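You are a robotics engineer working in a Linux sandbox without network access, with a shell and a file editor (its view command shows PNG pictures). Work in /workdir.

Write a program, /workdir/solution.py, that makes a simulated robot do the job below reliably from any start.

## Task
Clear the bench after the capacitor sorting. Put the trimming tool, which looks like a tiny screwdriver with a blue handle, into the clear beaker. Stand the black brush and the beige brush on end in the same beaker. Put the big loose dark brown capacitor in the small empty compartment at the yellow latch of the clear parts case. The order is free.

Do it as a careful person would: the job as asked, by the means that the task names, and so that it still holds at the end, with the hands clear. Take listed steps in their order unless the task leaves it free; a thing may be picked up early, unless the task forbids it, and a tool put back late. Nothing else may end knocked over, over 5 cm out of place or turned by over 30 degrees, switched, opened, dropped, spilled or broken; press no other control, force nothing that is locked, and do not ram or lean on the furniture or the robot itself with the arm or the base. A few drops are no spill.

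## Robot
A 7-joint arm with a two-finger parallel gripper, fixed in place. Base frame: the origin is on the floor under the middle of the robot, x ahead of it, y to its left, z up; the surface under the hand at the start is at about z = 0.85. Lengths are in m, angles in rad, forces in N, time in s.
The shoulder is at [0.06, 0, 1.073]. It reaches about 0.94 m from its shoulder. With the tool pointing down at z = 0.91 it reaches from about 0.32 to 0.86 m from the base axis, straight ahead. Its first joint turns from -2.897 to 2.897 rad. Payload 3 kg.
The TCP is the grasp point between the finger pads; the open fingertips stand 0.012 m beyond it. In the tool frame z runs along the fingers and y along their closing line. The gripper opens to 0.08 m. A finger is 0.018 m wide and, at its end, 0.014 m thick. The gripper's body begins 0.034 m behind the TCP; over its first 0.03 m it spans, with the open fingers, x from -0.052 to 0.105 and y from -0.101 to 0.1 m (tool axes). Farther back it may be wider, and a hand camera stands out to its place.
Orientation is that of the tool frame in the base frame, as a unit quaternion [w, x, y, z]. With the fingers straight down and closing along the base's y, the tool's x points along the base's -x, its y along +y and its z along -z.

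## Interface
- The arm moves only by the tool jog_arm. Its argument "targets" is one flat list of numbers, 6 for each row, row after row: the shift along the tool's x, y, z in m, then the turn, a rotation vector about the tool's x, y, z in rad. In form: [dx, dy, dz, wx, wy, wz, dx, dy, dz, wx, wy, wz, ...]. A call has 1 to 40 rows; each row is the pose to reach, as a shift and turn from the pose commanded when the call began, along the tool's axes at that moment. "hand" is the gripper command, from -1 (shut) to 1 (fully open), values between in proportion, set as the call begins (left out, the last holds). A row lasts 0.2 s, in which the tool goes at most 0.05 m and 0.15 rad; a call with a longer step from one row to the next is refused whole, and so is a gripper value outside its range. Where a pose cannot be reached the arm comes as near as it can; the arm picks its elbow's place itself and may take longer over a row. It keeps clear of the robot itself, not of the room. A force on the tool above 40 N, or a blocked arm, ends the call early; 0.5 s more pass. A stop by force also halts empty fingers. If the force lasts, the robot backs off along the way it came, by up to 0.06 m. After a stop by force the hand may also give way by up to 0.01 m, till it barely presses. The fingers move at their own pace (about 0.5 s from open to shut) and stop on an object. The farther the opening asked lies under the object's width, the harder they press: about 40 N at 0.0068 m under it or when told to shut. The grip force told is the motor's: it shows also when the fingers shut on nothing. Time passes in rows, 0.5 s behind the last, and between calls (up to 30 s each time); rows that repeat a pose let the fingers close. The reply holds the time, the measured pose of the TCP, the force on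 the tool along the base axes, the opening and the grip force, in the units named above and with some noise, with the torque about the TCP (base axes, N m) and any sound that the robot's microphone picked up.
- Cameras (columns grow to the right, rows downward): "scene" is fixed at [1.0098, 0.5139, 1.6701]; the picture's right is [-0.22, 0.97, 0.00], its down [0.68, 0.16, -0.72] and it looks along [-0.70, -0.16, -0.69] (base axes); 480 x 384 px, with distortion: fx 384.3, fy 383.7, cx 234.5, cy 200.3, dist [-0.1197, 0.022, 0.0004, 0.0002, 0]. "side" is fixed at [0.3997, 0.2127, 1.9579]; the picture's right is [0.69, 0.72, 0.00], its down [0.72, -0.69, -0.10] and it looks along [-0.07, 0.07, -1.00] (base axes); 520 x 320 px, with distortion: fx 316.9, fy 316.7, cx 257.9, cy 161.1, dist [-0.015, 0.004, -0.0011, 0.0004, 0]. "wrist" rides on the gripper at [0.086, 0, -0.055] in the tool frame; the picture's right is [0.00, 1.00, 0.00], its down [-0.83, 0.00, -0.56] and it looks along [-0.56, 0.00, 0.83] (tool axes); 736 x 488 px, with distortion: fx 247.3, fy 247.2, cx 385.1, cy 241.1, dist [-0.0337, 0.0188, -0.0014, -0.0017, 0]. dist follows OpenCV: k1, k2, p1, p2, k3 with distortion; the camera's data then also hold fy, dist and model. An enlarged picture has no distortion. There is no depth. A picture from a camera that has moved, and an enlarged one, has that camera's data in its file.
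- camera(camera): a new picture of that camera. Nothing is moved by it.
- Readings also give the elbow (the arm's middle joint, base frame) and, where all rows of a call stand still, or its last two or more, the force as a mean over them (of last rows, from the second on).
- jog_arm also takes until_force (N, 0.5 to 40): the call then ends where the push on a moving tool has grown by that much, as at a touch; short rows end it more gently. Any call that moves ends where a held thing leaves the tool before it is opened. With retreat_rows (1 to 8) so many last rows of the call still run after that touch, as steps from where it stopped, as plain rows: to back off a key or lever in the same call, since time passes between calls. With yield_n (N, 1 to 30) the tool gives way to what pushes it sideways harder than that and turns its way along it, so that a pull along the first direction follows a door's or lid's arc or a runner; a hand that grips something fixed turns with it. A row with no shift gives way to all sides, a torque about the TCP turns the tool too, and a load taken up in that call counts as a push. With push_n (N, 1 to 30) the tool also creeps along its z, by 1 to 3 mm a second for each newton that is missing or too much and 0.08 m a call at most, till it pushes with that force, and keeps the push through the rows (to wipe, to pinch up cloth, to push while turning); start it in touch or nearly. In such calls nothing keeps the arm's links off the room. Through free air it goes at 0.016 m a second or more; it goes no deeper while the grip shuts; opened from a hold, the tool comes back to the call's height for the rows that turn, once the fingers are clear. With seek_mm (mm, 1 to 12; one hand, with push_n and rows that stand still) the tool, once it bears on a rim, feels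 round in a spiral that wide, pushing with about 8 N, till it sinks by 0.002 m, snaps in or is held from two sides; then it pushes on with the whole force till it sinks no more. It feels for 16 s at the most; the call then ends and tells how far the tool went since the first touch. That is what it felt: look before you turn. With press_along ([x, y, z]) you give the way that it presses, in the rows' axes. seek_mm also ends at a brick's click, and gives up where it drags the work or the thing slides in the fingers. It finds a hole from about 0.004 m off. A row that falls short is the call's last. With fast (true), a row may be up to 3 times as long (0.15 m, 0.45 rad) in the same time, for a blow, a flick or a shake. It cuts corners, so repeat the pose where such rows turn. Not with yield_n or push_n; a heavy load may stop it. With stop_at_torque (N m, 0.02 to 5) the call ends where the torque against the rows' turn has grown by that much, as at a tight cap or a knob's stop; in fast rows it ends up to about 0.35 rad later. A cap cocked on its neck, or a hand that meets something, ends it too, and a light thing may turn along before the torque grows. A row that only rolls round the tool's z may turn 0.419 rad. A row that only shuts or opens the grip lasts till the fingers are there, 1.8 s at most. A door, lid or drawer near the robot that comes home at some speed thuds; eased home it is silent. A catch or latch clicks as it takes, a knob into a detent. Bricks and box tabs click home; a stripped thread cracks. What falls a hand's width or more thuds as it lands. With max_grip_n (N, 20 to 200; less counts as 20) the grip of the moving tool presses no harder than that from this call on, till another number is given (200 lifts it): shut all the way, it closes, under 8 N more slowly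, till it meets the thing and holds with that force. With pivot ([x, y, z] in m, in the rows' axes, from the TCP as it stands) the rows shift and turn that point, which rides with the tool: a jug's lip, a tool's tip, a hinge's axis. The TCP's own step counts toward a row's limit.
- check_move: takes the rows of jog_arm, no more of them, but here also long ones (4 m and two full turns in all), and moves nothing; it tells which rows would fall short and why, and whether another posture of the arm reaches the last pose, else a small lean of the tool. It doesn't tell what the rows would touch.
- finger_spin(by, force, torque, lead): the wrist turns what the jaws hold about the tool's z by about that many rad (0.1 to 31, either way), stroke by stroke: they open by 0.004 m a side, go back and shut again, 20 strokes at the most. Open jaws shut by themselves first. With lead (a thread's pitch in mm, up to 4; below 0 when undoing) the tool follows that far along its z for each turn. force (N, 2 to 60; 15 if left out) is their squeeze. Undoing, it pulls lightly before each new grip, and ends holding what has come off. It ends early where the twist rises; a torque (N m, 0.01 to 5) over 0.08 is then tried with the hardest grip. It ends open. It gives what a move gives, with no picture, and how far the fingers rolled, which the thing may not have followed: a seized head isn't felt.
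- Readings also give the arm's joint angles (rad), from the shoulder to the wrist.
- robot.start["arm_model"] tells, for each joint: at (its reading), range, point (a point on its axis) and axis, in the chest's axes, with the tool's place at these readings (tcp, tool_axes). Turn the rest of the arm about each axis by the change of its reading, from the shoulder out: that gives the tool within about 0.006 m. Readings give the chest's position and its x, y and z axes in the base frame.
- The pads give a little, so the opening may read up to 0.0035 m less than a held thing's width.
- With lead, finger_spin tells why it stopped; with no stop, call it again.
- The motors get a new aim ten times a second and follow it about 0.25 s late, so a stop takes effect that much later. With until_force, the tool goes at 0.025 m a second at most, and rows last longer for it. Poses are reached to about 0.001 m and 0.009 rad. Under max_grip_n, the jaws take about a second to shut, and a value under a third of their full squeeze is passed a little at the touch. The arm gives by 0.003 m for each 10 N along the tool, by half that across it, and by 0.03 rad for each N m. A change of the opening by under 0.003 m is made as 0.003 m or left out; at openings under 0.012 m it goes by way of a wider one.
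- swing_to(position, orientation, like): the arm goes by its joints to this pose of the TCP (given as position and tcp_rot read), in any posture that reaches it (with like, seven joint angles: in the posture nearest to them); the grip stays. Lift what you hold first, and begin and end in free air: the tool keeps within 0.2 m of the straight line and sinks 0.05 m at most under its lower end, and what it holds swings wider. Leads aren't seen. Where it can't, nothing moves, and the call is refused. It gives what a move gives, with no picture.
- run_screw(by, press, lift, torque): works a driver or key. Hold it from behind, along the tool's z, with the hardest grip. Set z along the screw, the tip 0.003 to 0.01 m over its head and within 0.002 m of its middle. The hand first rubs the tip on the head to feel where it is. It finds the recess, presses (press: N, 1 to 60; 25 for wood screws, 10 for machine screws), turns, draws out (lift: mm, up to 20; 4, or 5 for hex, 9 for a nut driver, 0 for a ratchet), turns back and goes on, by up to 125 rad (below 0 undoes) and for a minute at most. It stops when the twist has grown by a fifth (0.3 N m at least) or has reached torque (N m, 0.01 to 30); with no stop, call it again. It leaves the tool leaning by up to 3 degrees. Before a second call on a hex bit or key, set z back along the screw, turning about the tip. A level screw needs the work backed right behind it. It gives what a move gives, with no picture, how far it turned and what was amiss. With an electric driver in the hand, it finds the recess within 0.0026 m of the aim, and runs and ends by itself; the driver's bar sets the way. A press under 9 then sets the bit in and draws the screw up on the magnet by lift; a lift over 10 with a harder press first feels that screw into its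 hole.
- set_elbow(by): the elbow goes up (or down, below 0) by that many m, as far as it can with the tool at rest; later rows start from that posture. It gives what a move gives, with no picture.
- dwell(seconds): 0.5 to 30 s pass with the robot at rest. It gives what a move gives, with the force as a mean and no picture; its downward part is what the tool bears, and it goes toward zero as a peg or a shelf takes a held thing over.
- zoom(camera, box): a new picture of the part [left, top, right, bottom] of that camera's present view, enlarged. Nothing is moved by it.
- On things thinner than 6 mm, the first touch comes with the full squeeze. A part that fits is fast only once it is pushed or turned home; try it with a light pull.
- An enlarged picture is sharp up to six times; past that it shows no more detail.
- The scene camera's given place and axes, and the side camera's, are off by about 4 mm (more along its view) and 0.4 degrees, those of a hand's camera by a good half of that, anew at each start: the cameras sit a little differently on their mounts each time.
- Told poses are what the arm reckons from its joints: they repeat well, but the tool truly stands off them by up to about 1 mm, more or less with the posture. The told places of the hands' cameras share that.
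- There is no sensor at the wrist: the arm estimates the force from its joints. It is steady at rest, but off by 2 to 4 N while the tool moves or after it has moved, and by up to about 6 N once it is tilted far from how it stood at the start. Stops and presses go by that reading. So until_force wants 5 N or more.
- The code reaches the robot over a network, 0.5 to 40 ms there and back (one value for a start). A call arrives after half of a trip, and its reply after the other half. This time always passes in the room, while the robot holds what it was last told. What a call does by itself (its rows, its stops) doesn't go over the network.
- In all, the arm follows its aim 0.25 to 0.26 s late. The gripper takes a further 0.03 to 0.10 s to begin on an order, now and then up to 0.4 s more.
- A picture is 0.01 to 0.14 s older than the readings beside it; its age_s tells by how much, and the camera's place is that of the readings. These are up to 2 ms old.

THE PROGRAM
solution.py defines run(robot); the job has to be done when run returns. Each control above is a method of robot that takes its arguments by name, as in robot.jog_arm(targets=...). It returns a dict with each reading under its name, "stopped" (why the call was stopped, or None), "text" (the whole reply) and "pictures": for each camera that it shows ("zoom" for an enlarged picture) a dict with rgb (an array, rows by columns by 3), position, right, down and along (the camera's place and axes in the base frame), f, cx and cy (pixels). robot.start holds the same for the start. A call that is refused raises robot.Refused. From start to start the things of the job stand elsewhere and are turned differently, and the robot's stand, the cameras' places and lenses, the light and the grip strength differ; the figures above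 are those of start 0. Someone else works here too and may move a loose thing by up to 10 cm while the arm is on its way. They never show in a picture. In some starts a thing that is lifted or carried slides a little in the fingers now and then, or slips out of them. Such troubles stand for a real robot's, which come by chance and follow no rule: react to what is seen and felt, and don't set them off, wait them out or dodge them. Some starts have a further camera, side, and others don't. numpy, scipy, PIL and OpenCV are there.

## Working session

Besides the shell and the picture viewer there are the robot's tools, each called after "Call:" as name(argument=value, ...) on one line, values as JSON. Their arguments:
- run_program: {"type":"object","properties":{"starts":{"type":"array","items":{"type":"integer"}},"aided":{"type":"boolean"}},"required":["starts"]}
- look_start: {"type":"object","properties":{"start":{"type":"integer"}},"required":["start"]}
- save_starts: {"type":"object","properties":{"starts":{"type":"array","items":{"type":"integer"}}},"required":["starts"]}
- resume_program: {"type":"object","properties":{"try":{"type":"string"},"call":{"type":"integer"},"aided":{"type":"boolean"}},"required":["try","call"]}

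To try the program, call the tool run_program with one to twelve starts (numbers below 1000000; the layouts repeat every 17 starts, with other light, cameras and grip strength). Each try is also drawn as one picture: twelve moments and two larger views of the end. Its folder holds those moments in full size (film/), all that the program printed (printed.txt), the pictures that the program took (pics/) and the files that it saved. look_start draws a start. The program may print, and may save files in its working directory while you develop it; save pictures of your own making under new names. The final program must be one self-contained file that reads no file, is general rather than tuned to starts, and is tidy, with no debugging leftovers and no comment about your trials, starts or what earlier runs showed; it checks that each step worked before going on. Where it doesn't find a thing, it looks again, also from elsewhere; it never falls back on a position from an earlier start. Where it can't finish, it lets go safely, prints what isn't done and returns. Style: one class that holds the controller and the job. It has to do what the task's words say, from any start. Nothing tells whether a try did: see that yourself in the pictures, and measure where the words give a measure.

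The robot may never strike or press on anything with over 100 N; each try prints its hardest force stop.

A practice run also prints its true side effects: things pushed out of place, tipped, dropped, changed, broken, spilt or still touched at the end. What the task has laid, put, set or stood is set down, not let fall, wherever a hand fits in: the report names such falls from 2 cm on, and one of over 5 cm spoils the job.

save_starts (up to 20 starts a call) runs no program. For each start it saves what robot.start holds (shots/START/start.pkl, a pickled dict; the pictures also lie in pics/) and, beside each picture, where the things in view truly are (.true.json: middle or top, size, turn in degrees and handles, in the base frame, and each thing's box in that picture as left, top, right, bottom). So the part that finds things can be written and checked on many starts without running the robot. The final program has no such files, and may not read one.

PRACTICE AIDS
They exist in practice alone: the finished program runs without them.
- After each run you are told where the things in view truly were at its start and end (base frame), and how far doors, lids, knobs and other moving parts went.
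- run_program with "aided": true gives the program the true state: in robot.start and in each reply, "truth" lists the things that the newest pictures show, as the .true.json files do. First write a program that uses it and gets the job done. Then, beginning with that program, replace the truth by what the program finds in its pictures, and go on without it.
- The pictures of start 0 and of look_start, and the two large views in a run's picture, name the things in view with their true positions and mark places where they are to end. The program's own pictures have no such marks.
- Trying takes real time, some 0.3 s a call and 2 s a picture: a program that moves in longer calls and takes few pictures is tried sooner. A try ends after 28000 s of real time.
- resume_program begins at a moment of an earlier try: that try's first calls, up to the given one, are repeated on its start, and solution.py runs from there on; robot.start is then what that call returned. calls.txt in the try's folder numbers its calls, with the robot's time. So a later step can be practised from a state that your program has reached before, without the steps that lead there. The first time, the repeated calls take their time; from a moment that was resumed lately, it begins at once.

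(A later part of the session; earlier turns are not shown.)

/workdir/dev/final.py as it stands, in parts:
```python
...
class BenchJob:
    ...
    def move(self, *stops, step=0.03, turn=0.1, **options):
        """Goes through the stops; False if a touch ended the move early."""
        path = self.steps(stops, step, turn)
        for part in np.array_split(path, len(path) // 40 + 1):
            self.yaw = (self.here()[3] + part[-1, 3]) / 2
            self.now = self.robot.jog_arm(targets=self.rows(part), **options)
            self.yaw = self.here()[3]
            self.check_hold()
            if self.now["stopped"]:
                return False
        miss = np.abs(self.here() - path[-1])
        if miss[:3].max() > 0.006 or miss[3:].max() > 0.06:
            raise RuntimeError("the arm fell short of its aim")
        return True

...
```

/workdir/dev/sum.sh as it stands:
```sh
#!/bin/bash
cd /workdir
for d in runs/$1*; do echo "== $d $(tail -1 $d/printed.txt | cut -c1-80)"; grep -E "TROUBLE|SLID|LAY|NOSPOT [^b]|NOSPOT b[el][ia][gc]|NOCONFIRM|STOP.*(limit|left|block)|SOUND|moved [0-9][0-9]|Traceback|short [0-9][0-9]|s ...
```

```bash
cd /workdir && dev/sum.sh 010 210 | sed 's/RuntimeError//' | cut -c1-175; grep -h "GRASP.*False" runs/010*/log.txt | cut -c1-120; tail -qn1 runs/010*/log.txt
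```

```text
== runs/010_start37 The bench is cleared.
 87   136 SLID
== runs/010_start39 Not put away: trimming tool
 32    43 LAY DOWN
126   197  NOSPOT trimming tool [] around [0.875, 0.169, 0.854] true ([0.322, 0.281, 0.894], 77)
138   218  NOSPOT trimming tool [0.35, 0.25] around [0.835, 0.215, 0.854] true ([0.322, 0.281, 0.894], 77)
140   221  NOSPOT trimming tool [0.22, 0.11, 0.11, 0.01] around [0.37, 0.643, 0.854] true ([0.322, 0.281, 0.894], 77)
142   226  NOSPOT trimming tool [] around [0.873, 0.162, 0.854] true ([0.322, 0.281, 0.894], 77)
142   226 TROUBLE put_away ('the trimming tool is nowhere to be seen') [0.784, 0.199, 1.057, 5.443, 0.342] [-0.1, 0.7, 0.6, 1.3, -0.7, 1.3, -1.7]
159   252  NOSPOT trimming tool [] around [0.893, 0.172, 0.854] true ([0.322, 0.281, 0.894], 77)
161   257  NOSPOT trimming tool [0.22, 0.21, 0.21, 0.14, 0.11, 0.04] around [0.383, 0.658, 0.854] true ([0.322, 0.281, 0.894], 77)
173   280  NOSPOT trimming tool [0.21, 0.2, 0.17, 0.16, 0.1, 0.06] around [0.371, 0.643, 0.854] true ([0.322, 0.281, 0.894], 77)
175   285  NOSPOT trimming tool [] around [0.871, 0.152, 0.854] true ([0.322, 0.281, 0.894], 77)
175   285 TROUBLE put_away ('the trimming tool is nowhere to be seen') [0.785, 0.191, 1.056, 5.429, 0.346] [-0.1, 0.7, 0.7, 1.3, -0.8, 1.3, -1.6]
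213   344  NOSPOT trimming tool [] around [0.863, 0.162, 0.854] true ([0.322, 0.281, 0.894], 77)
215   349  NOSPOT trimming tool [0.27, 0.21, 0.18, 0.17, 0.09, 0.08] around [0.384, 0.656, 0.854] true ([0.322, 0.281, 0.894], 77)
227   371  NOSPOT trimming tool [0.2, 0.19, 0.15, 0.11, 0.1, 0.09] around [0.375, 0.643, 0.854] true ([0.322, 0.281, 0.894], 77)
229   375  NOSPOT trimming tool [0.35, 0.25] around [0.829, 0.22, 0.854] true ([0.322, 0.281, 0.894], 77)
231   377  NOSPOT trimming tool [] around [0.872, 0.168, 0.854] true ([0.322, 0.281, 0.894], 77)
231   377 TROUBLE put_away ('the trimming tool is nowhere to be seen') [0.782, 0.205, 1.06, 5.442, 0.353] [0.1, 0.6, 0.4, 1.3, -0.6, 1.2, -1.7]
248   403  NOSPOT trimming tool [] around [0.89, 0.166, 0.854] true ([0.322, 0.281, 0.894], 77)
250   404  NOSPOT trimming tool [] around [0.852, 0.153, 0.854] true ([0.322, 0.281, 0.894], 77)
252   408  NOSPOT trimming tool [0.24, 0.18, 0.16, 0.14, 0.08, 0.06] around [0.364, 0.654, 0.854] true ([0.322, 0.281, 0.894], 77)
264   429  NOSPOT trimming tool [0.27, 0.17, 0.17, 0.13, 0.07, 0.03] around [0.371, 0.643, 0.854] true ([0.322, 0.281, 0.894], 77)
266   433  NOSPOT trimming tool [] around [0.871, 0.152, 0.854] true ([0.322, 0.281, 0.894], 77)
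266   433 TROUBLE put_away ('the trimming tool is nowhere to be seen') [0.786, 0.189, 1.055, 5.425, 0.339] [-0.0, 0.6, 0.5, 1.3, -0.7, 1.2, -1.7]
284   460  NOSPOT trimming tool [] around [0.878, 0.169, 0.854] true ([0.322, 0.281, 0.894], 77)
286   462  NOSPOT trimming tool [] around [0.839, 0.145, 0.854] true ([0.322, 0.281, 0.894], 77)
288   466  NOSPOT trimming tool [0.35, 0.24, 0.16, 0.12, 0.06, 0.02] around [0.365, 0.656, 0.854] true ([0.322, 0.281, 0.894], 77)
300   488  NOSPOT trimming tool [0.21, 0.17, 0.15, 0.14, 0.07, 0.05] around [0.371, 0.644, 0.854] true ([0.322, 0.281, 0.894], 77)
302   489  NOSPOT trimming tool [0.26, 0.16] around [0.313, 0.684, 0.854] true ([0.322, 0.281, 0.894], 77)
304   494  NOSPOT trimming tool [] around [0.87, 0.152, 0.854] true ([0.322, 0.281, 0.894], 77)
304   494 TROUBLE put_away ('the trimming tool is nowhere to be seen') [0.787, 0.191, 1.056, 5.43, 0.342] [-0.1, 0.7, 0.6, 1.3, -0.7, 1.2, -1.7]
== runs/010_start40 The bench is cleared.
 49    81 LAY DOWN
 92   148 LAY DOWN
114   179 SLID
== runs/010_start42 The bench is cleared.
 24    43 LAY DOWN
 93   152 LAY DOWN
== runs/010_start44 The bench is cleared.
 28    43 LAY DOWN
 70   103 TROUBLE put_away ('the fingers did not close on it') [0.259, 0.426, 0.866, 4.707, 0.701] [0.6, 0.6, 0.7, 2.0, -0.5, 1.5, 0.0]
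 80   118  spot black brush 0.93 err [0.6, -1.5] moved 79
== runs/010_start47 The bench is cleared.
 78   137    STOP jog_arm stopped in row 4: the held thing left the tool; the commanded pose is now the measured one [0.4715, 0.2318, 0.9544] [-1.0, -0.7, 0.3] 0.0
 78   138 TROUBLE put_away ('it slipped from the fingers') [0.472, 0.232, 0.954, 6.068, 0.389] [0.1, -0.1, 0.5, 2.6, -0.6, 0.4, -1.9]
 88   153  spot beige brush 0.93 err [1.3, 1.6] moved 43
100   171 SLID
 25    32 GRASP trimming tool (False,) ([0.165, 0.517, 0.863, 5.745, 0.0], 0.0, 0.033, 0.02)
 42    71 GRASP black brush (False,) ([0.086, 0.465, 0.863, 5.418, 0.0], 0.0, 0.03, 0.0)
 85   137 GRASP beige brush (False,) ([0.431, 0.138, 0.863, 4.514, 0.0], -0.044625, 0.0375, 3.15)
 17    32 GRASP trimming tool (False,) ([0.074, 0.488, 0.863, 5.411, 0.0], 0.0, 0.033, 0.0)
 86   143 GRASP beige brush (False,) ([0.419, 0.221, 0.863, 4.622, 0.0], 0.0, 0.03, 0.01)
 21    32 GRASP trimming tool (False,) ([0.117, 0.68, 0.863, 6.664, 0.0], 0.0, 0.033, 0.06)
127   191 END cpu 21.095
312   505 END cpu 46.937
150   234 END cpu 22.228
148   243 END cpu 21.698
153   232 END cpu 23.51
137   228 END cpu 24.951
```

```bash
cd /workdir; cat dev/build.sh; wc dev/final.py; sed -n 1,420p dev/final.py
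```

```text
#!/bin/bash
cd /workdir
if [ "$1" = clean ]; then cp dev/final.py solution.py; else cat dev/final.py dev/debug.py > solution.py; fi
[ "$1" = extra ] && sed -i 's/^EXTRA = False/EXTRA = True/' solution.py
python3 -m py_compile solution.py && rm -rf __pycache__
  914  5562 49891 dev/final.py
"""Clears the bench: tool and brushes into the beaker, the big capacitor into the parts case.

A pose is [x, y, z, yaw, tilt]: the tool's x heads along yaw and is raised by tilt.
A rod is taken with the hand tilted one way and stood up by tilting the hand the other way.
"""
import itertools

import cv2
import numpy as np
from scipy import ndimage, optimize
from scipy.spatial.transform import Rotation

BENCH = 0.85
UP = np.array([0.0, 0.0, 1.0])
RISE = np.array([0.0, 0.0, 1.0, 0.0, 0.0])
SHOULDER = np.array([0.06, 0.0, 1.073])
POLE = np.array([-0.167, 0.166])
CAMERA = np.array([0.086, 0.0, -0.055])
PAD_CORNER = (0.0085, 0.0095, -0.006)
WRIST_RANGE = (-2.1, 3.6)
MAP_HALF, MAP_CELL = 1.1, 0.001

RIM_Z, RIM_RADIUS, BEAKER_FLOOR = BENCH + 0.094, 0.0345, BENCH + 0.003
LATCH_Z, CASE_FLOOR = BENCH + 0.0613, BENCH + 0.002

TOOL, BLACK, BEIGE, CAPACITOR = "trimming tool", "black brush", "beige brush", "capacitor"
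BEAKER, LATCH = "beaker", "latch"
# Lengths count from the middle of the handle or can toward the blade, bristles or leads.
# down: which way the end lies that goes in first; grips: where the fingers take hold to put it away.
BRUSH = dict(half=0.0525, tip=0.0795, radius=0.005, rest=0.005, tip_radius=0.007, down=-1, grips=(0.0445, 0.038))
THINGS = {
    TOOL: dict(colour="blue", half=0.023, tip=0.059, radius=0.0065, rest=0.0045, tip_radius=0.0015, down=1, grips=(-0.013,)),
    BLACK: dict(BRUSH, colour="black"),
    BEIGE: dict(BRUSH, colour="tan"),
    CAPACITOR: dict(colour="lump", half=0.0165, tip=0.0235, radius=0.009, rest=0.009, tip_radius=0.004),
}
PLACES = {TOOL: BEAKER, BLACK: BEAKER, BEIGE: BEAKER, CAPACITOR: LATCH}
SURE = {TOOL: 0.55, BLACK: 0.62, BEIGE: 0.5, CAPACITOR: 0.62, BEAKER: 0.42, LATCH: 0.6}
TRIES = 6


class BenchJob:
    def __init__(self, robot):
        self.robot = robot
        self.now = robot.start
        self.rng = np.random.default_rng(0)
        self.yaw = self.azimuth(self.now["position"]) + np.pi - self.now["joint angles"][6]
        self.mount = np.zeros(3)
        self.known = {}
        self.stowed = {}
        self.held = None
        self.bench_cells = self.grid([0, 0], MAP_HALF, 0.004, BENCH)
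        self.bareness = np.full(self.bench_cells.shape[:2], -1.0, np.float32)

    # Geometry

    @staticmethod
    def heading(angle):
        return np.stack([np.cos(angle), np.sin(angle), 0 * angle], -1)

    @staticmethod
    def azimuth(point):
        return np.arctan2(point[1] - SHOULDER[1], point[0] - SHOULDER[0])

    @staticmethod
    def apart(a, b):
        return np.linalg.norm((np.asarray(a)[..., :2] - np.asarray(b)[..., :2]), axis=-1)

    @staticmethod
    def frame(yaw, tilt):
        c, s, ct, st = np.cos(yaw), np.sin(yaw), np.cos(tilt), np.sin(tilt)
        x = np.stack([c * ct, s * ct, st], -1)
        z = np.stack([c * st, s * st, -ct], -1)
        return np.stack([x, np.cross(z, x), z], -1)

    @staticmethod
    def grid(centre, half, step, z):
        ticks = np.arange(-half, half + step / 2, step)
        return np.stack(np.broadcast_arrays(centre[0] + ticks[:, None], centre[1] + ticks, z), -1)

    def yaws(self, point, direction):
        """The headings along a direction that the wrist can turn to over a point."""
        neutral = self.azimuth(point) + np.pi
        turn = (np.arctan2(direction[1], direction[0]) - neutral - WRIST_RANGE[0]) % (2 * np.pi) + WRIST_RANGE[0]
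        return [neutral + turn] if turn < WRIST_RANGE[1] else []

    @staticmethod
    def finger_parts(width):
        """Eight corners for each convex piece of the two fingers, in the tool frame."""
        sections = [(0.009, 0, 0.0145, 0.012), (0.009, 0, 0.0145, -0.005),
                    (0.0105, 0.011, 0.0255, -0.022), (0.0105, 0.011, 0.0255, -0.034)]
        return np.array([[(x, side * (width / 2 + y), z) for half, inner, outer, z in sections[i:i + 2]
                          for x in (-half, half) for y in (inner, outer)] for side in (1, -1) for i in range(3)])

    @staticmethod
    def skin(corners, step):
        """Points on the faces of a six-sided solid."""
        corners = np.reshape(corners, (2, 2, 2, 3))
        counts = [int(np.linalg.norm(np.diff(corners, axis=i), axis=-1).max() / step) + 2 for i in range(3)]
        weights = [np.linspace([1, 0], [0, 1], n) for n in counts]
        points = np.einsum("ai,bj,ck,ijkx->abcx", *weights, corners)
        outer = np.ones(counts, bool)
        outer[1:-1, 1:-1, 1:-1] = False
        return points[outer]

    def hand_points(self, width):
        """Fingers, body, camera and wrist as points in the tool frame."""
        boxes = [((-0.021, 0.021), (-0.102, 0.102), (-0.045, -0.034), 0.005),
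                 ((-0.028, 0.028), (-0.104, 0.104), (-0.125, -0.045), 0.008),
                 ((-0.052, -0.030), (-0.017, 0.017), (-0.083, -0.045), 0.006),
                 ((0.074, 0.109), (-0.016, 0.016), (-0.084, -0.048), 0.006),
                 ((0.030, 0.080), (-0.012, 0.012), (-0.100, -0.068), 0.008),
                 ((-0.075, 0.045), (-0.075, 0.045), (-0.150, -0.105), 0.015)]
        points = [self.skin(part, 0.004) for part in self.finger_parts(width)]
        points += [self.skin(list(itertools.product(x, y, z)), step) for x, y, z, step in boxes]
        ring = self.heading(np.arange(0, 2 * np.pi, 0.13))
        points += [ring * (0.1 + 0.06 * np.sin(a)) + UP * (0.06 * np.cos(a) - 0.207) for a in (0, 0.5, 1.0, 1.5)]
        return np.vstack(points)

    def thing_points(self, name, pose, step=0.003):
        shape, along = THINGS[name], pose["along"]
        side = np.cross(along, UP + [0.01, 0.02, 0])
        side /= np.linalg.norm(side)
        angles = np.arange(0, 2 * np.pi, step / 0.006)
        ring = np.outer(np.cos(angles), side) + np.outer(np.sin(angles), np.cross(along, side))
        back = shape["tip" if name == CAPACITOR else "half"]
        lengths = np.linspace(-back, shape["tip"], int((back + shape["tip"]) / step) + 1)
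        radii = np.where(np.abs(lengths) > shape["half"], shape["tip_radius"], shape["radius"])
        return (pose["centre"] + lengths[:, None, None] * along + radii[:, None, None] * ring).reshape(-1, 3)

    def load_points(self, width):
        points = self.hand_points(width)
        return np.vstack([points, self.thing_points(self.held["name"], self.held)]) if self.held else points

    # The room as a height map

    def relief(self, margin, without=None, stray=0.0):
        """Height of whatever stands at each millimetre of the bench, widened by a margin; the beaker may have strayed."""
        def cell(points):
            return np.round((np.asarray(points)[..., 1::-1] + MAP_HALF) / MAP_CELL).astype(np.int32)

        def rectangle(origin, along, lengths, half_width):
            across = np.cross(UP, along) * half_width
            return cell([origin + along * lengths[i] + across * side for i, side in ((0, 1), (1, 1), (1, -1), (0, -1))])

        coarse = self.clutter()
        size = 4 * len(coarse) - 3
        ground = cv2.resize(coarse, (size, size), interpolation=cv2.INTER_NEAREST)
        for name, pose in self.known.items():
            if name in THINGS:
                shape = THINGS[name]
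                outline = rectangle(pose["centre"], pose["along"], (-shape["half"] - 0.008, shape["tip"] + 0.008), shape["radius"] + 0.008)
                cv2.fillConvexPoly(ground, outline, BENCH)
        if LATCH in self.known:
            edge, inward = self.known[LATCH]["centre"], self.known[LATCH]["along"]
            cv2.fillConvexPoly(ground, rectangle(edge, inward, (-0.004, 0.26), 0.165), LATCH_Z)
            cv2.fillConvexPoly(ground, rectangle(edge, inward, (-0.02, 0), 0.033), LATCH_Z)
            cv2.fillConvexPoly(ground, rectangle(edge, inward, (0.001, 0.069), 0.0295), CASE_FLOOR)
        solids = [self.thing_points(name, pose, 0.001) for name, pose in {**self.known, **self.stowed}.items()
                  if name in THINGS and name != without]
        if BEAKER in self.known:
            middle = tuple(cell(self.known[BEAKER]["centre"]).tolist())
            cv2.circle(ground, middle, 39, RIM_Z + 0.001, -1)
            cv2.circle(ground, middle, 32, BEAKER_FLOOR, -1)
            if stray:
                top = BENCH + 0.125 if {BLACK, BEIGE} & set(self.stowed) else RIM_Z
                ground = np.maximum(ground, cv2.circle(np.zeros_like(ground), middle, 39 + int(stray / MAP_CELL), top, -1))
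        for points in solids:
            index = np.clip(cell(points), 0, size - 1)
            np.maximum.at(ground, (index[:, 1], index[:, 0]), points[:, 2])
        return cv2.dilate(ground, self.disc(2 * margin / MAP_CELL) if margin < 0.008 else np.ones((int(2 * margin / MAP_CELL) | 1,) * 2))

    def bench_top(self):
        """Mask of the bench's top: the hull of the largest bright, plain area."""
        bright = cv2.morphologyEx((self.bareness > 0.78).astype(np.uint8), cv2.MORPH_OPEN, self.disc(7))
        outlines = cv2.findContours(bright, cv2.RETR_EXTERNAL, cv2.CHAIN_APPROX_SIMPLE)[0]
        top = np.zeros_like(bright)
        return cv2.fillConvexPoly(top, cv2.convexHull(max(outlines, key=cv2.contourArea)), 1) if outlines else top

    def clutter(self):
        """Bench never seen bare carries something: small spots and the heaps by the case are low, the rest tall."""
        taken = cv2.erode(self.bench_top(), self.disc(5)) & (self.bareness >= 0) & (self.bareness < 0.5)
        taken = cv2.morphologyEx(taken, cv2.MORPH_OPEN, self.disc(3))
        heights = np.float32(BENCH + 0.02 * taken)
        heights[cv2.morphologyEx(taken, cv2.MORPH_OPEN, self.disc(11)) > 0] = BENCH + 0.16
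        if LATCH in self.known:
            heights[(taken > 0) & (self.apart(self.bench_cells, self.known[LATCH]["centre"]) < 0.36)] = BENCH + 0.038
        return heights

    def chart(self, view):
        near = self.apart(self.bench_cells, view["eye"]) < 1.6 * (view["eye"][2] - BENCH)
        seen = near & (self.sample(view, "seen", self.bench_cells) > 0.9)
        self.bareness[seen] = np.maximum(self.bareness, self.sample(view, "bare", self.bench_cells))[seen]

    @staticmethod
    def lowest(ground, places, points):
        """How low the TCP may sink at each place, with these points riding on it."""
        at = ((np.atleast_2d(places)[:, None, 1::-1] + MAP_HALF) / MAP_CELL).astype(np.float32) + (points[:, 1::-1] / MAP_CELL).astype(np.float32)
        return (cv2.remap(ground, at, None, cv2.INTER_NEAREST, borderMode=cv2.BORDER_REPLICATE) - points[:, 2].astype(np.float32)).max(1)

    # Motion

    def tool(self):
        w, x, y, z = self.now["tcp_rot"]
        return np.array(self.now["position"]), Rotation.from_quat([x, y, z, w]).as_matrix()

    def here(self):
        position, axes = self.tool()
        turn = np.arctan2(axes[0, 1], -axes[1, 1]) - self.yaw
        return np.r_[position, self.yaw + (turn + np.pi) % (2 * np.pi) - np.pi, np.arctan2(axes[2, 0], -axes[2, 2])]

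    def rows(self, path):
        position, axes = self.tool()
        turns = Rotation.from_matrix(axes.T @ self.frame(path[:, 3], path[:, 4])).as_rotvec()
        return np.hstack([(path[:, :3] - position) @ axes, turns]).ravel().tolist()

    def steps(self, stops, step, turn):
        stops = np.vstack([self.here(), *stops])
        change = np.diff(stops, axis=0)
        effort = np.maximum(np.linalg.norm(change[:, :3], axis=1) / step, np.linalg.norm(change[:, 3:], axis=1) / turn)
        marks = np.r_[0, np.cumsum(effort + 1e-6)]
        times = np.linspace(0, marks[-1], int(marks[-1]) + 2)[1:]
        return np.stack([np.interp(times, marks, column) for column in stops.T], 1)

    def move(self, *stops, step=0.03, turn=0.1, **options):
        """Goes through the stops; False if a touch ended the move early."""
        path = self.steps(stops, step, turn)
        for part in np.array_split(path, len(path) // 40 + 1):
            self.yaw = (self.here()[3] + part[-1, 3]) / 2
            self.now = self.robot.jog_arm(targets=self.rows(part), **options)
            self.yaw = self.here()[3]
            self.check_hold()
            if self.now["stopped"]:
                return False
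        miss = np.abs(self.here() - path[-1])
        if miss[:3].max() > 0.006 or miss[3:].max() > 0.06:
            raise RuntimeError("the arm fell short of its aim")
        return True

    def check_hold(self):
        if self.held and self.now["width"] < 0.004:
            self.end_hold()
            raise RuntimeError("it slipped from the fingers")

    def end_hold(self):
        position, axes = self.tool()
        self.known[self.held["name"]] = dict(centre=position + axes @ self.held["centre"], along=axes @ self.held["along"], fit=0.0)
        self.held = None

    def grip(self, width):
        self.now = self.robot.jog_arm(targets=[0.0] * 18, hand=float(np.clip(width / 0.04 - 1, -1, 1)), max_grip_n=60)

    def sweep(self, goal, count):
        """Poses from here to the goal on an arc round the shoulder."""
        here = self.here()
        path = np.linspace(here, goal, count)
        angles = np.linspace(self.azimuth(here), self.azimuth(goal), count)
        radii = np.linspace(self.apart(here, SHOULDER), self.apart(goal, SHOULDER), count)
        path[:, :2] = (SHOULDER + radii[:, None] * self.heading(angles))[:, :2]
        return path

    def travel(self, goal, width=None):
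        """Goes to a pose in free air, rising over whatever stands on the way."""
        points = self.load_points(max(width or 0, self.now["width"]))
        ground = self.relief(0.012, stray=0.1 if self.held and self.held["name"] != CAPACITOR else 0.0)
        path = self.sweep(goal, 41)
        clearance = 0.02 if self.held else 0.035
        needs = np.array([self.lowest(ground, pose, points @ self.frame(*pose[3:]).T)[0] for pose in path]) + clearance
        spans = np.maximum(np.abs(np.arange(41) - np.arange(41)[:, None]) - 2, 0)
        path[:, 2] = np.maximum(path[:, 2], (needs - 0.01 * spans).max(1))
        options = dict(step=0.03, turn=0.1) if self.held else dict(step=0.04, turn=0.13)
        if width is not None:
            options["hand"] = width / 0.04 - 1
        if not ((path[0, 2] < self.here()[2] + 0.003 or self.move(path[0])) and self.move(*path, **options)):
            raise RuntimeError("the arm met something on its way")

    def wrist(self, pose):
        return pose[..., :3] - 0.21 * self.frame(pose[..., 3], pose[..., 4])[..., 2]

    def reaches(self, goal):
        """Whether the arm can go over to a pose and down onto it, clear of the pole on its stand."""
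        path = self.sweep(goal, 12)[1:]
        path[:, 2] = max(self.now["position"][2], goal[2] + 0.1)
        return (self.apart(self.wrist(path), POLE).min() > 0.17
                and "would fall short" not in self.robot.check_move(targets=self.rows(np.vstack([path, goal]))))

    def strain(self, pose):
        """Grows as a pose folds the arm tight, stretches it out, nears the pole or winds up the wrist."""
        reach = np.linalg.norm(self.wrist(pose) - SHOULDER)
        turn = abs(pose[3] - self.azimuth(pose) - np.pi - np.mean(WRIST_RANGE))
        return 10 * max(0.38 - reach, reach - 0.72, 0.22 - self.apart(self.wrist(pose), POLE), 0) + max(turn - 1.6, 0) + 0.05 * turn

    def sink(self, goal):
        """Lowers the hand by feel; returns how far above the goal it ended. A touch counts if it comes again."""
        for _ in range(4):
            height = self.now["position"][2]
            if height < goal[2] + 0.015 or self.move(goal + 0.01 * RISE, step=0.005, until_force=6):
                self.move(goal, step=0.002, until_force=6)
            short = self.now["position"][2] - goal[2]
            if short < 0.002 or self.now["position"][2] > height - 0.006:
                break
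        return short

    # Pictures

    @staticmethod
    def ramp(value, zero, one):
        return np.clip((value - zero) / (one - zero), 0, 1).astype(np.float32)

    @staticmethod
    def disc(size):
        return cv2.getStructuringElement(cv2.MORPH_ELLIPSE, (int(size) | 1,) * 2)

    @staticmethod
    def pixels(view, points):
        rays = (points - view["eye"]).astype(np.float32) @ view["lens"].T.astype(np.float32)
        return rays[..., :2] / np.maximum(rays[..., 2:], 1e-3)

    def sample(self, view, layer, points, interpolation=cv2.INTER_LINEAR):
        at = self.pixels(view, points)
        return cv2.remap(view[layer], at.reshape(len(at), -1, 2), None, interpolation).reshape(at.shape[:-1])

    def look(self):
        return self.digest(self.robot.camera(camera="wrist")["pictures"]["wrist"])

    def digest(self, picture):
        """Undistorts a wrist picture and splits it into layers that depend little on the light."""
        matrix = np.array([[picture["f"], 0, picture["cx"]], [0, picture.get("fy", picture["f"]), picture["cy"]], [0, 0, 1]])
        rgb = cv2.undistort(picture["rgb"], matrix, np.array(picture.get("dist", np.zeros(5))))
        position, axes = self.tool()
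        view = dict(eye=picture["position"] + axes @ self.mount, tcp=position, axes=axes,
                    lens=matrix @ np.array([picture["right"], picture["down"], picture["along"]]))
        seen = np.pad(np.ones(np.subtract(rgb.shape[:2], 6), np.uint8), 3)
        for part in self.finger_parts(self.now["width"]):
            cv2.fillConvexPoly(seen, cv2.convexHull(self.pixels(view, position + part @ axes.T).astype(np.int32)), 0)
        seen[int(self.pixels(view, position + axes @ [0.019, 0, -0.034])[1]):] = 0
        seen = cv2.erode(seen, self.disc(15), borderValue=1)
        smooth = cv2.GaussianBlur(rgb.astype(np.float32), (0, 0), 0.7) + 4
        grey = smooth.mean(2)
        white = np.median(smooth[(seen > 0) & (grey > 0.75 * np.percentile(grey[seen > 0], 93))], 0)
        scale = picture["f"] / max(view["eye"][2] - BENCH, 0.12)
        shade = grey / cv2.morphologyEx(cv2.GaussianBlur(grey, (0, 0), 1.5), cv2.MORPH_CLOSE, np.ones((int(0.05 * scale) | 1,) * 2, np.uint8))
        warm = np.log(smooth[..., 0] / smooth[..., 2] * white[2] / white[0])
        ramp = self.ramp
        dark = ramp(shade, 0.65, 0.45)
        solid = np.maximum(ramp(shade, 0.68, 0.5), ramp(np.abs(warm), 0.12, 0.28))
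        view.update(
            seen=seen.astype(np.float32), grey=grey, shade=shade,
            lump=cv2.morphologyEx(solid, cv2.MORPH_CLOSE, self.disc(0.008 * scale)),
            blue=ramp(-warm, 0.35, 0.7) * ramp(shade, 0.65, 0.5),
            black=dark * ramp(np.abs(warm), 0.4, 0.22),
            brown=dark * ramp(warm, 0.1, 0.3),
            warm=ramp(warm, 0.1, 0.28),
            tan=ramp(warm, 0.12, 0.32) * ramp(warm, 1.3, 1.0) * ramp(shade, 0.3, 0.45),
            yellow=ramp(warm, 0.5, 1.1) * ramp(smooth[..., 1] / smooth[..., 0], 0.4, 0.55) * ramp(smooth[..., 0] / white[0], 0.4, 0.6),
            line=ramp(grey / cv2.morphologyEx(grey, cv2.MORPH_CLOSE, self.disc(4 + 0.004 * scale)), 0.95, 0.72),
            bare=(cv2.morphologyEx(solid, cv2.MORPH_CLOSE, self.disc(0.016 * scale)) < 0.3) * grey / white.mean())
        for layer, dx, dy in (("sides", 1, 0), ("ends", 0, 1)):
            slope = np.linalg.norm(cv2.Sobel(cv2.GaussianBlur(smooth, (0, 0), 0.6), cv2.CV_32F, dx, dy), axis=2)
            view[layer] = slope / (cv2.dilate(slope, np.ones((1 + 8 * dy, 1 + 8 * dx), np.uint8)) + 25)
        return view

    def climb(self, score, start, spread, rounds=7):
        """Refines a guess by ever narrower random trials."""
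        best, spread = np.array(start, float), np.array(spread, float)
        for _ in range(rounds):
            trials = best + self.rng.normal(size=(250, len(best))) * spread
            trials[0] = best
            best = trials[np.argsort(-score(trials))[:8]].mean(0)
            spread = spread * 0.62
        return best, float(score(best[None])[0])

    def calibrate(self, views):
        """Finds how the camera sits on its mount from the edges of the dark finger pads."""
        x, y, z = PAD_CORNER
        share = np.linspace(0.15, 0.85, 10)[:, None]
        edge = np.vstack([share * [0, 0, 0.016], share * [-2 * x, 0, 0]]) + [x, y + self.now["width"] / 2, z]

        def contrast(shifts):
            total = 0
            for view, offset in itertools.product(views, (0.0003, 0.0006, 0.001, -0.0003, -0.0006, -0.001)):
                points = edge + [0, offset, 0]
                points = np.vstack([points, points * [1, -1, 1]]) - shifts[:, None]
                total += np.sign(offset) * np.log(self.sample(view, "grey", view["tcp"] + points @ view["axes"].T) + 1).mean(1)
            return total / 3 / len(views)

        shift, fit = self.climb(contrast, np.zeros(3), [0.003] * 3, 10)
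        if fit > 0.3:
            self.mount = self.mount + shift
            for view in views:
                view["eye"] = view["eye"] + view["axes"] @ shift

    def patch(self, view, layer, centre, along, across, lengths, widths):
        """Mean of a layer over a small lattice, for each of many poses."""
        s, t = (v.reshape(-1, 1) for v in np.meshgrid(lengths, widths))
        points = centre[:, None] + s * along[:, None] + t * across[:, None]
        seen = self.sample(view, "seen", points)
        return (self.sample(view, layer, points) * seen).sum(1) / np.maximum(seen.sum(1), 0.3 * len(s))

    def likeness(self, view, name, centre, along, step=0.003, colour=None):
        """How well the picture shows a thing at each of many poses, 1 at best."""
        shape = THINGS[name]
        half, radius, colour = shape["half"], shape["radius"], colour or shape["colour"]
        sight = centre - view["eye"]
        distance = np.linalg.norm(sight, axis=1, keepdims=True)
        across = np.cross(along, sight / distance)
        across /= np.linalg.norm(across, axis=1, keepdims=True) + 1e-9
        end_on = np.abs((along * sight).sum(1, keepdims=True)) / distance
        along = along + np.cross(sight / distance, across) * end_on * 0.7 * radius / half

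        def mean(layer, lengths, widths):
            return self.patch(view, layer, centre, along, across, lengths, widths)

        body = np.linspace(0.001 - half, half - 0.001, int(2 * half / step) + 2)
        inner = np.linspace(0.001 - radius, radius - 0.001, 4)
        outer = radius + np.array([0.0015, 0.004])
        ends, beyond = half - np.array([0.001, 0.003]), half + np.array([0.001, 0.003, 0.006])
        score = 0.75 * (mean(colour, body, inner) - mean(colour, body, np.r_[-outer, outer]))
        if name in (BLACK, BEIGE):
            tuft = mean("brown", half + np.linspace(0.012, 0.026, 5), inner[1:3]) - mean("brown", beyond + 0.027, inner[1:3])
```

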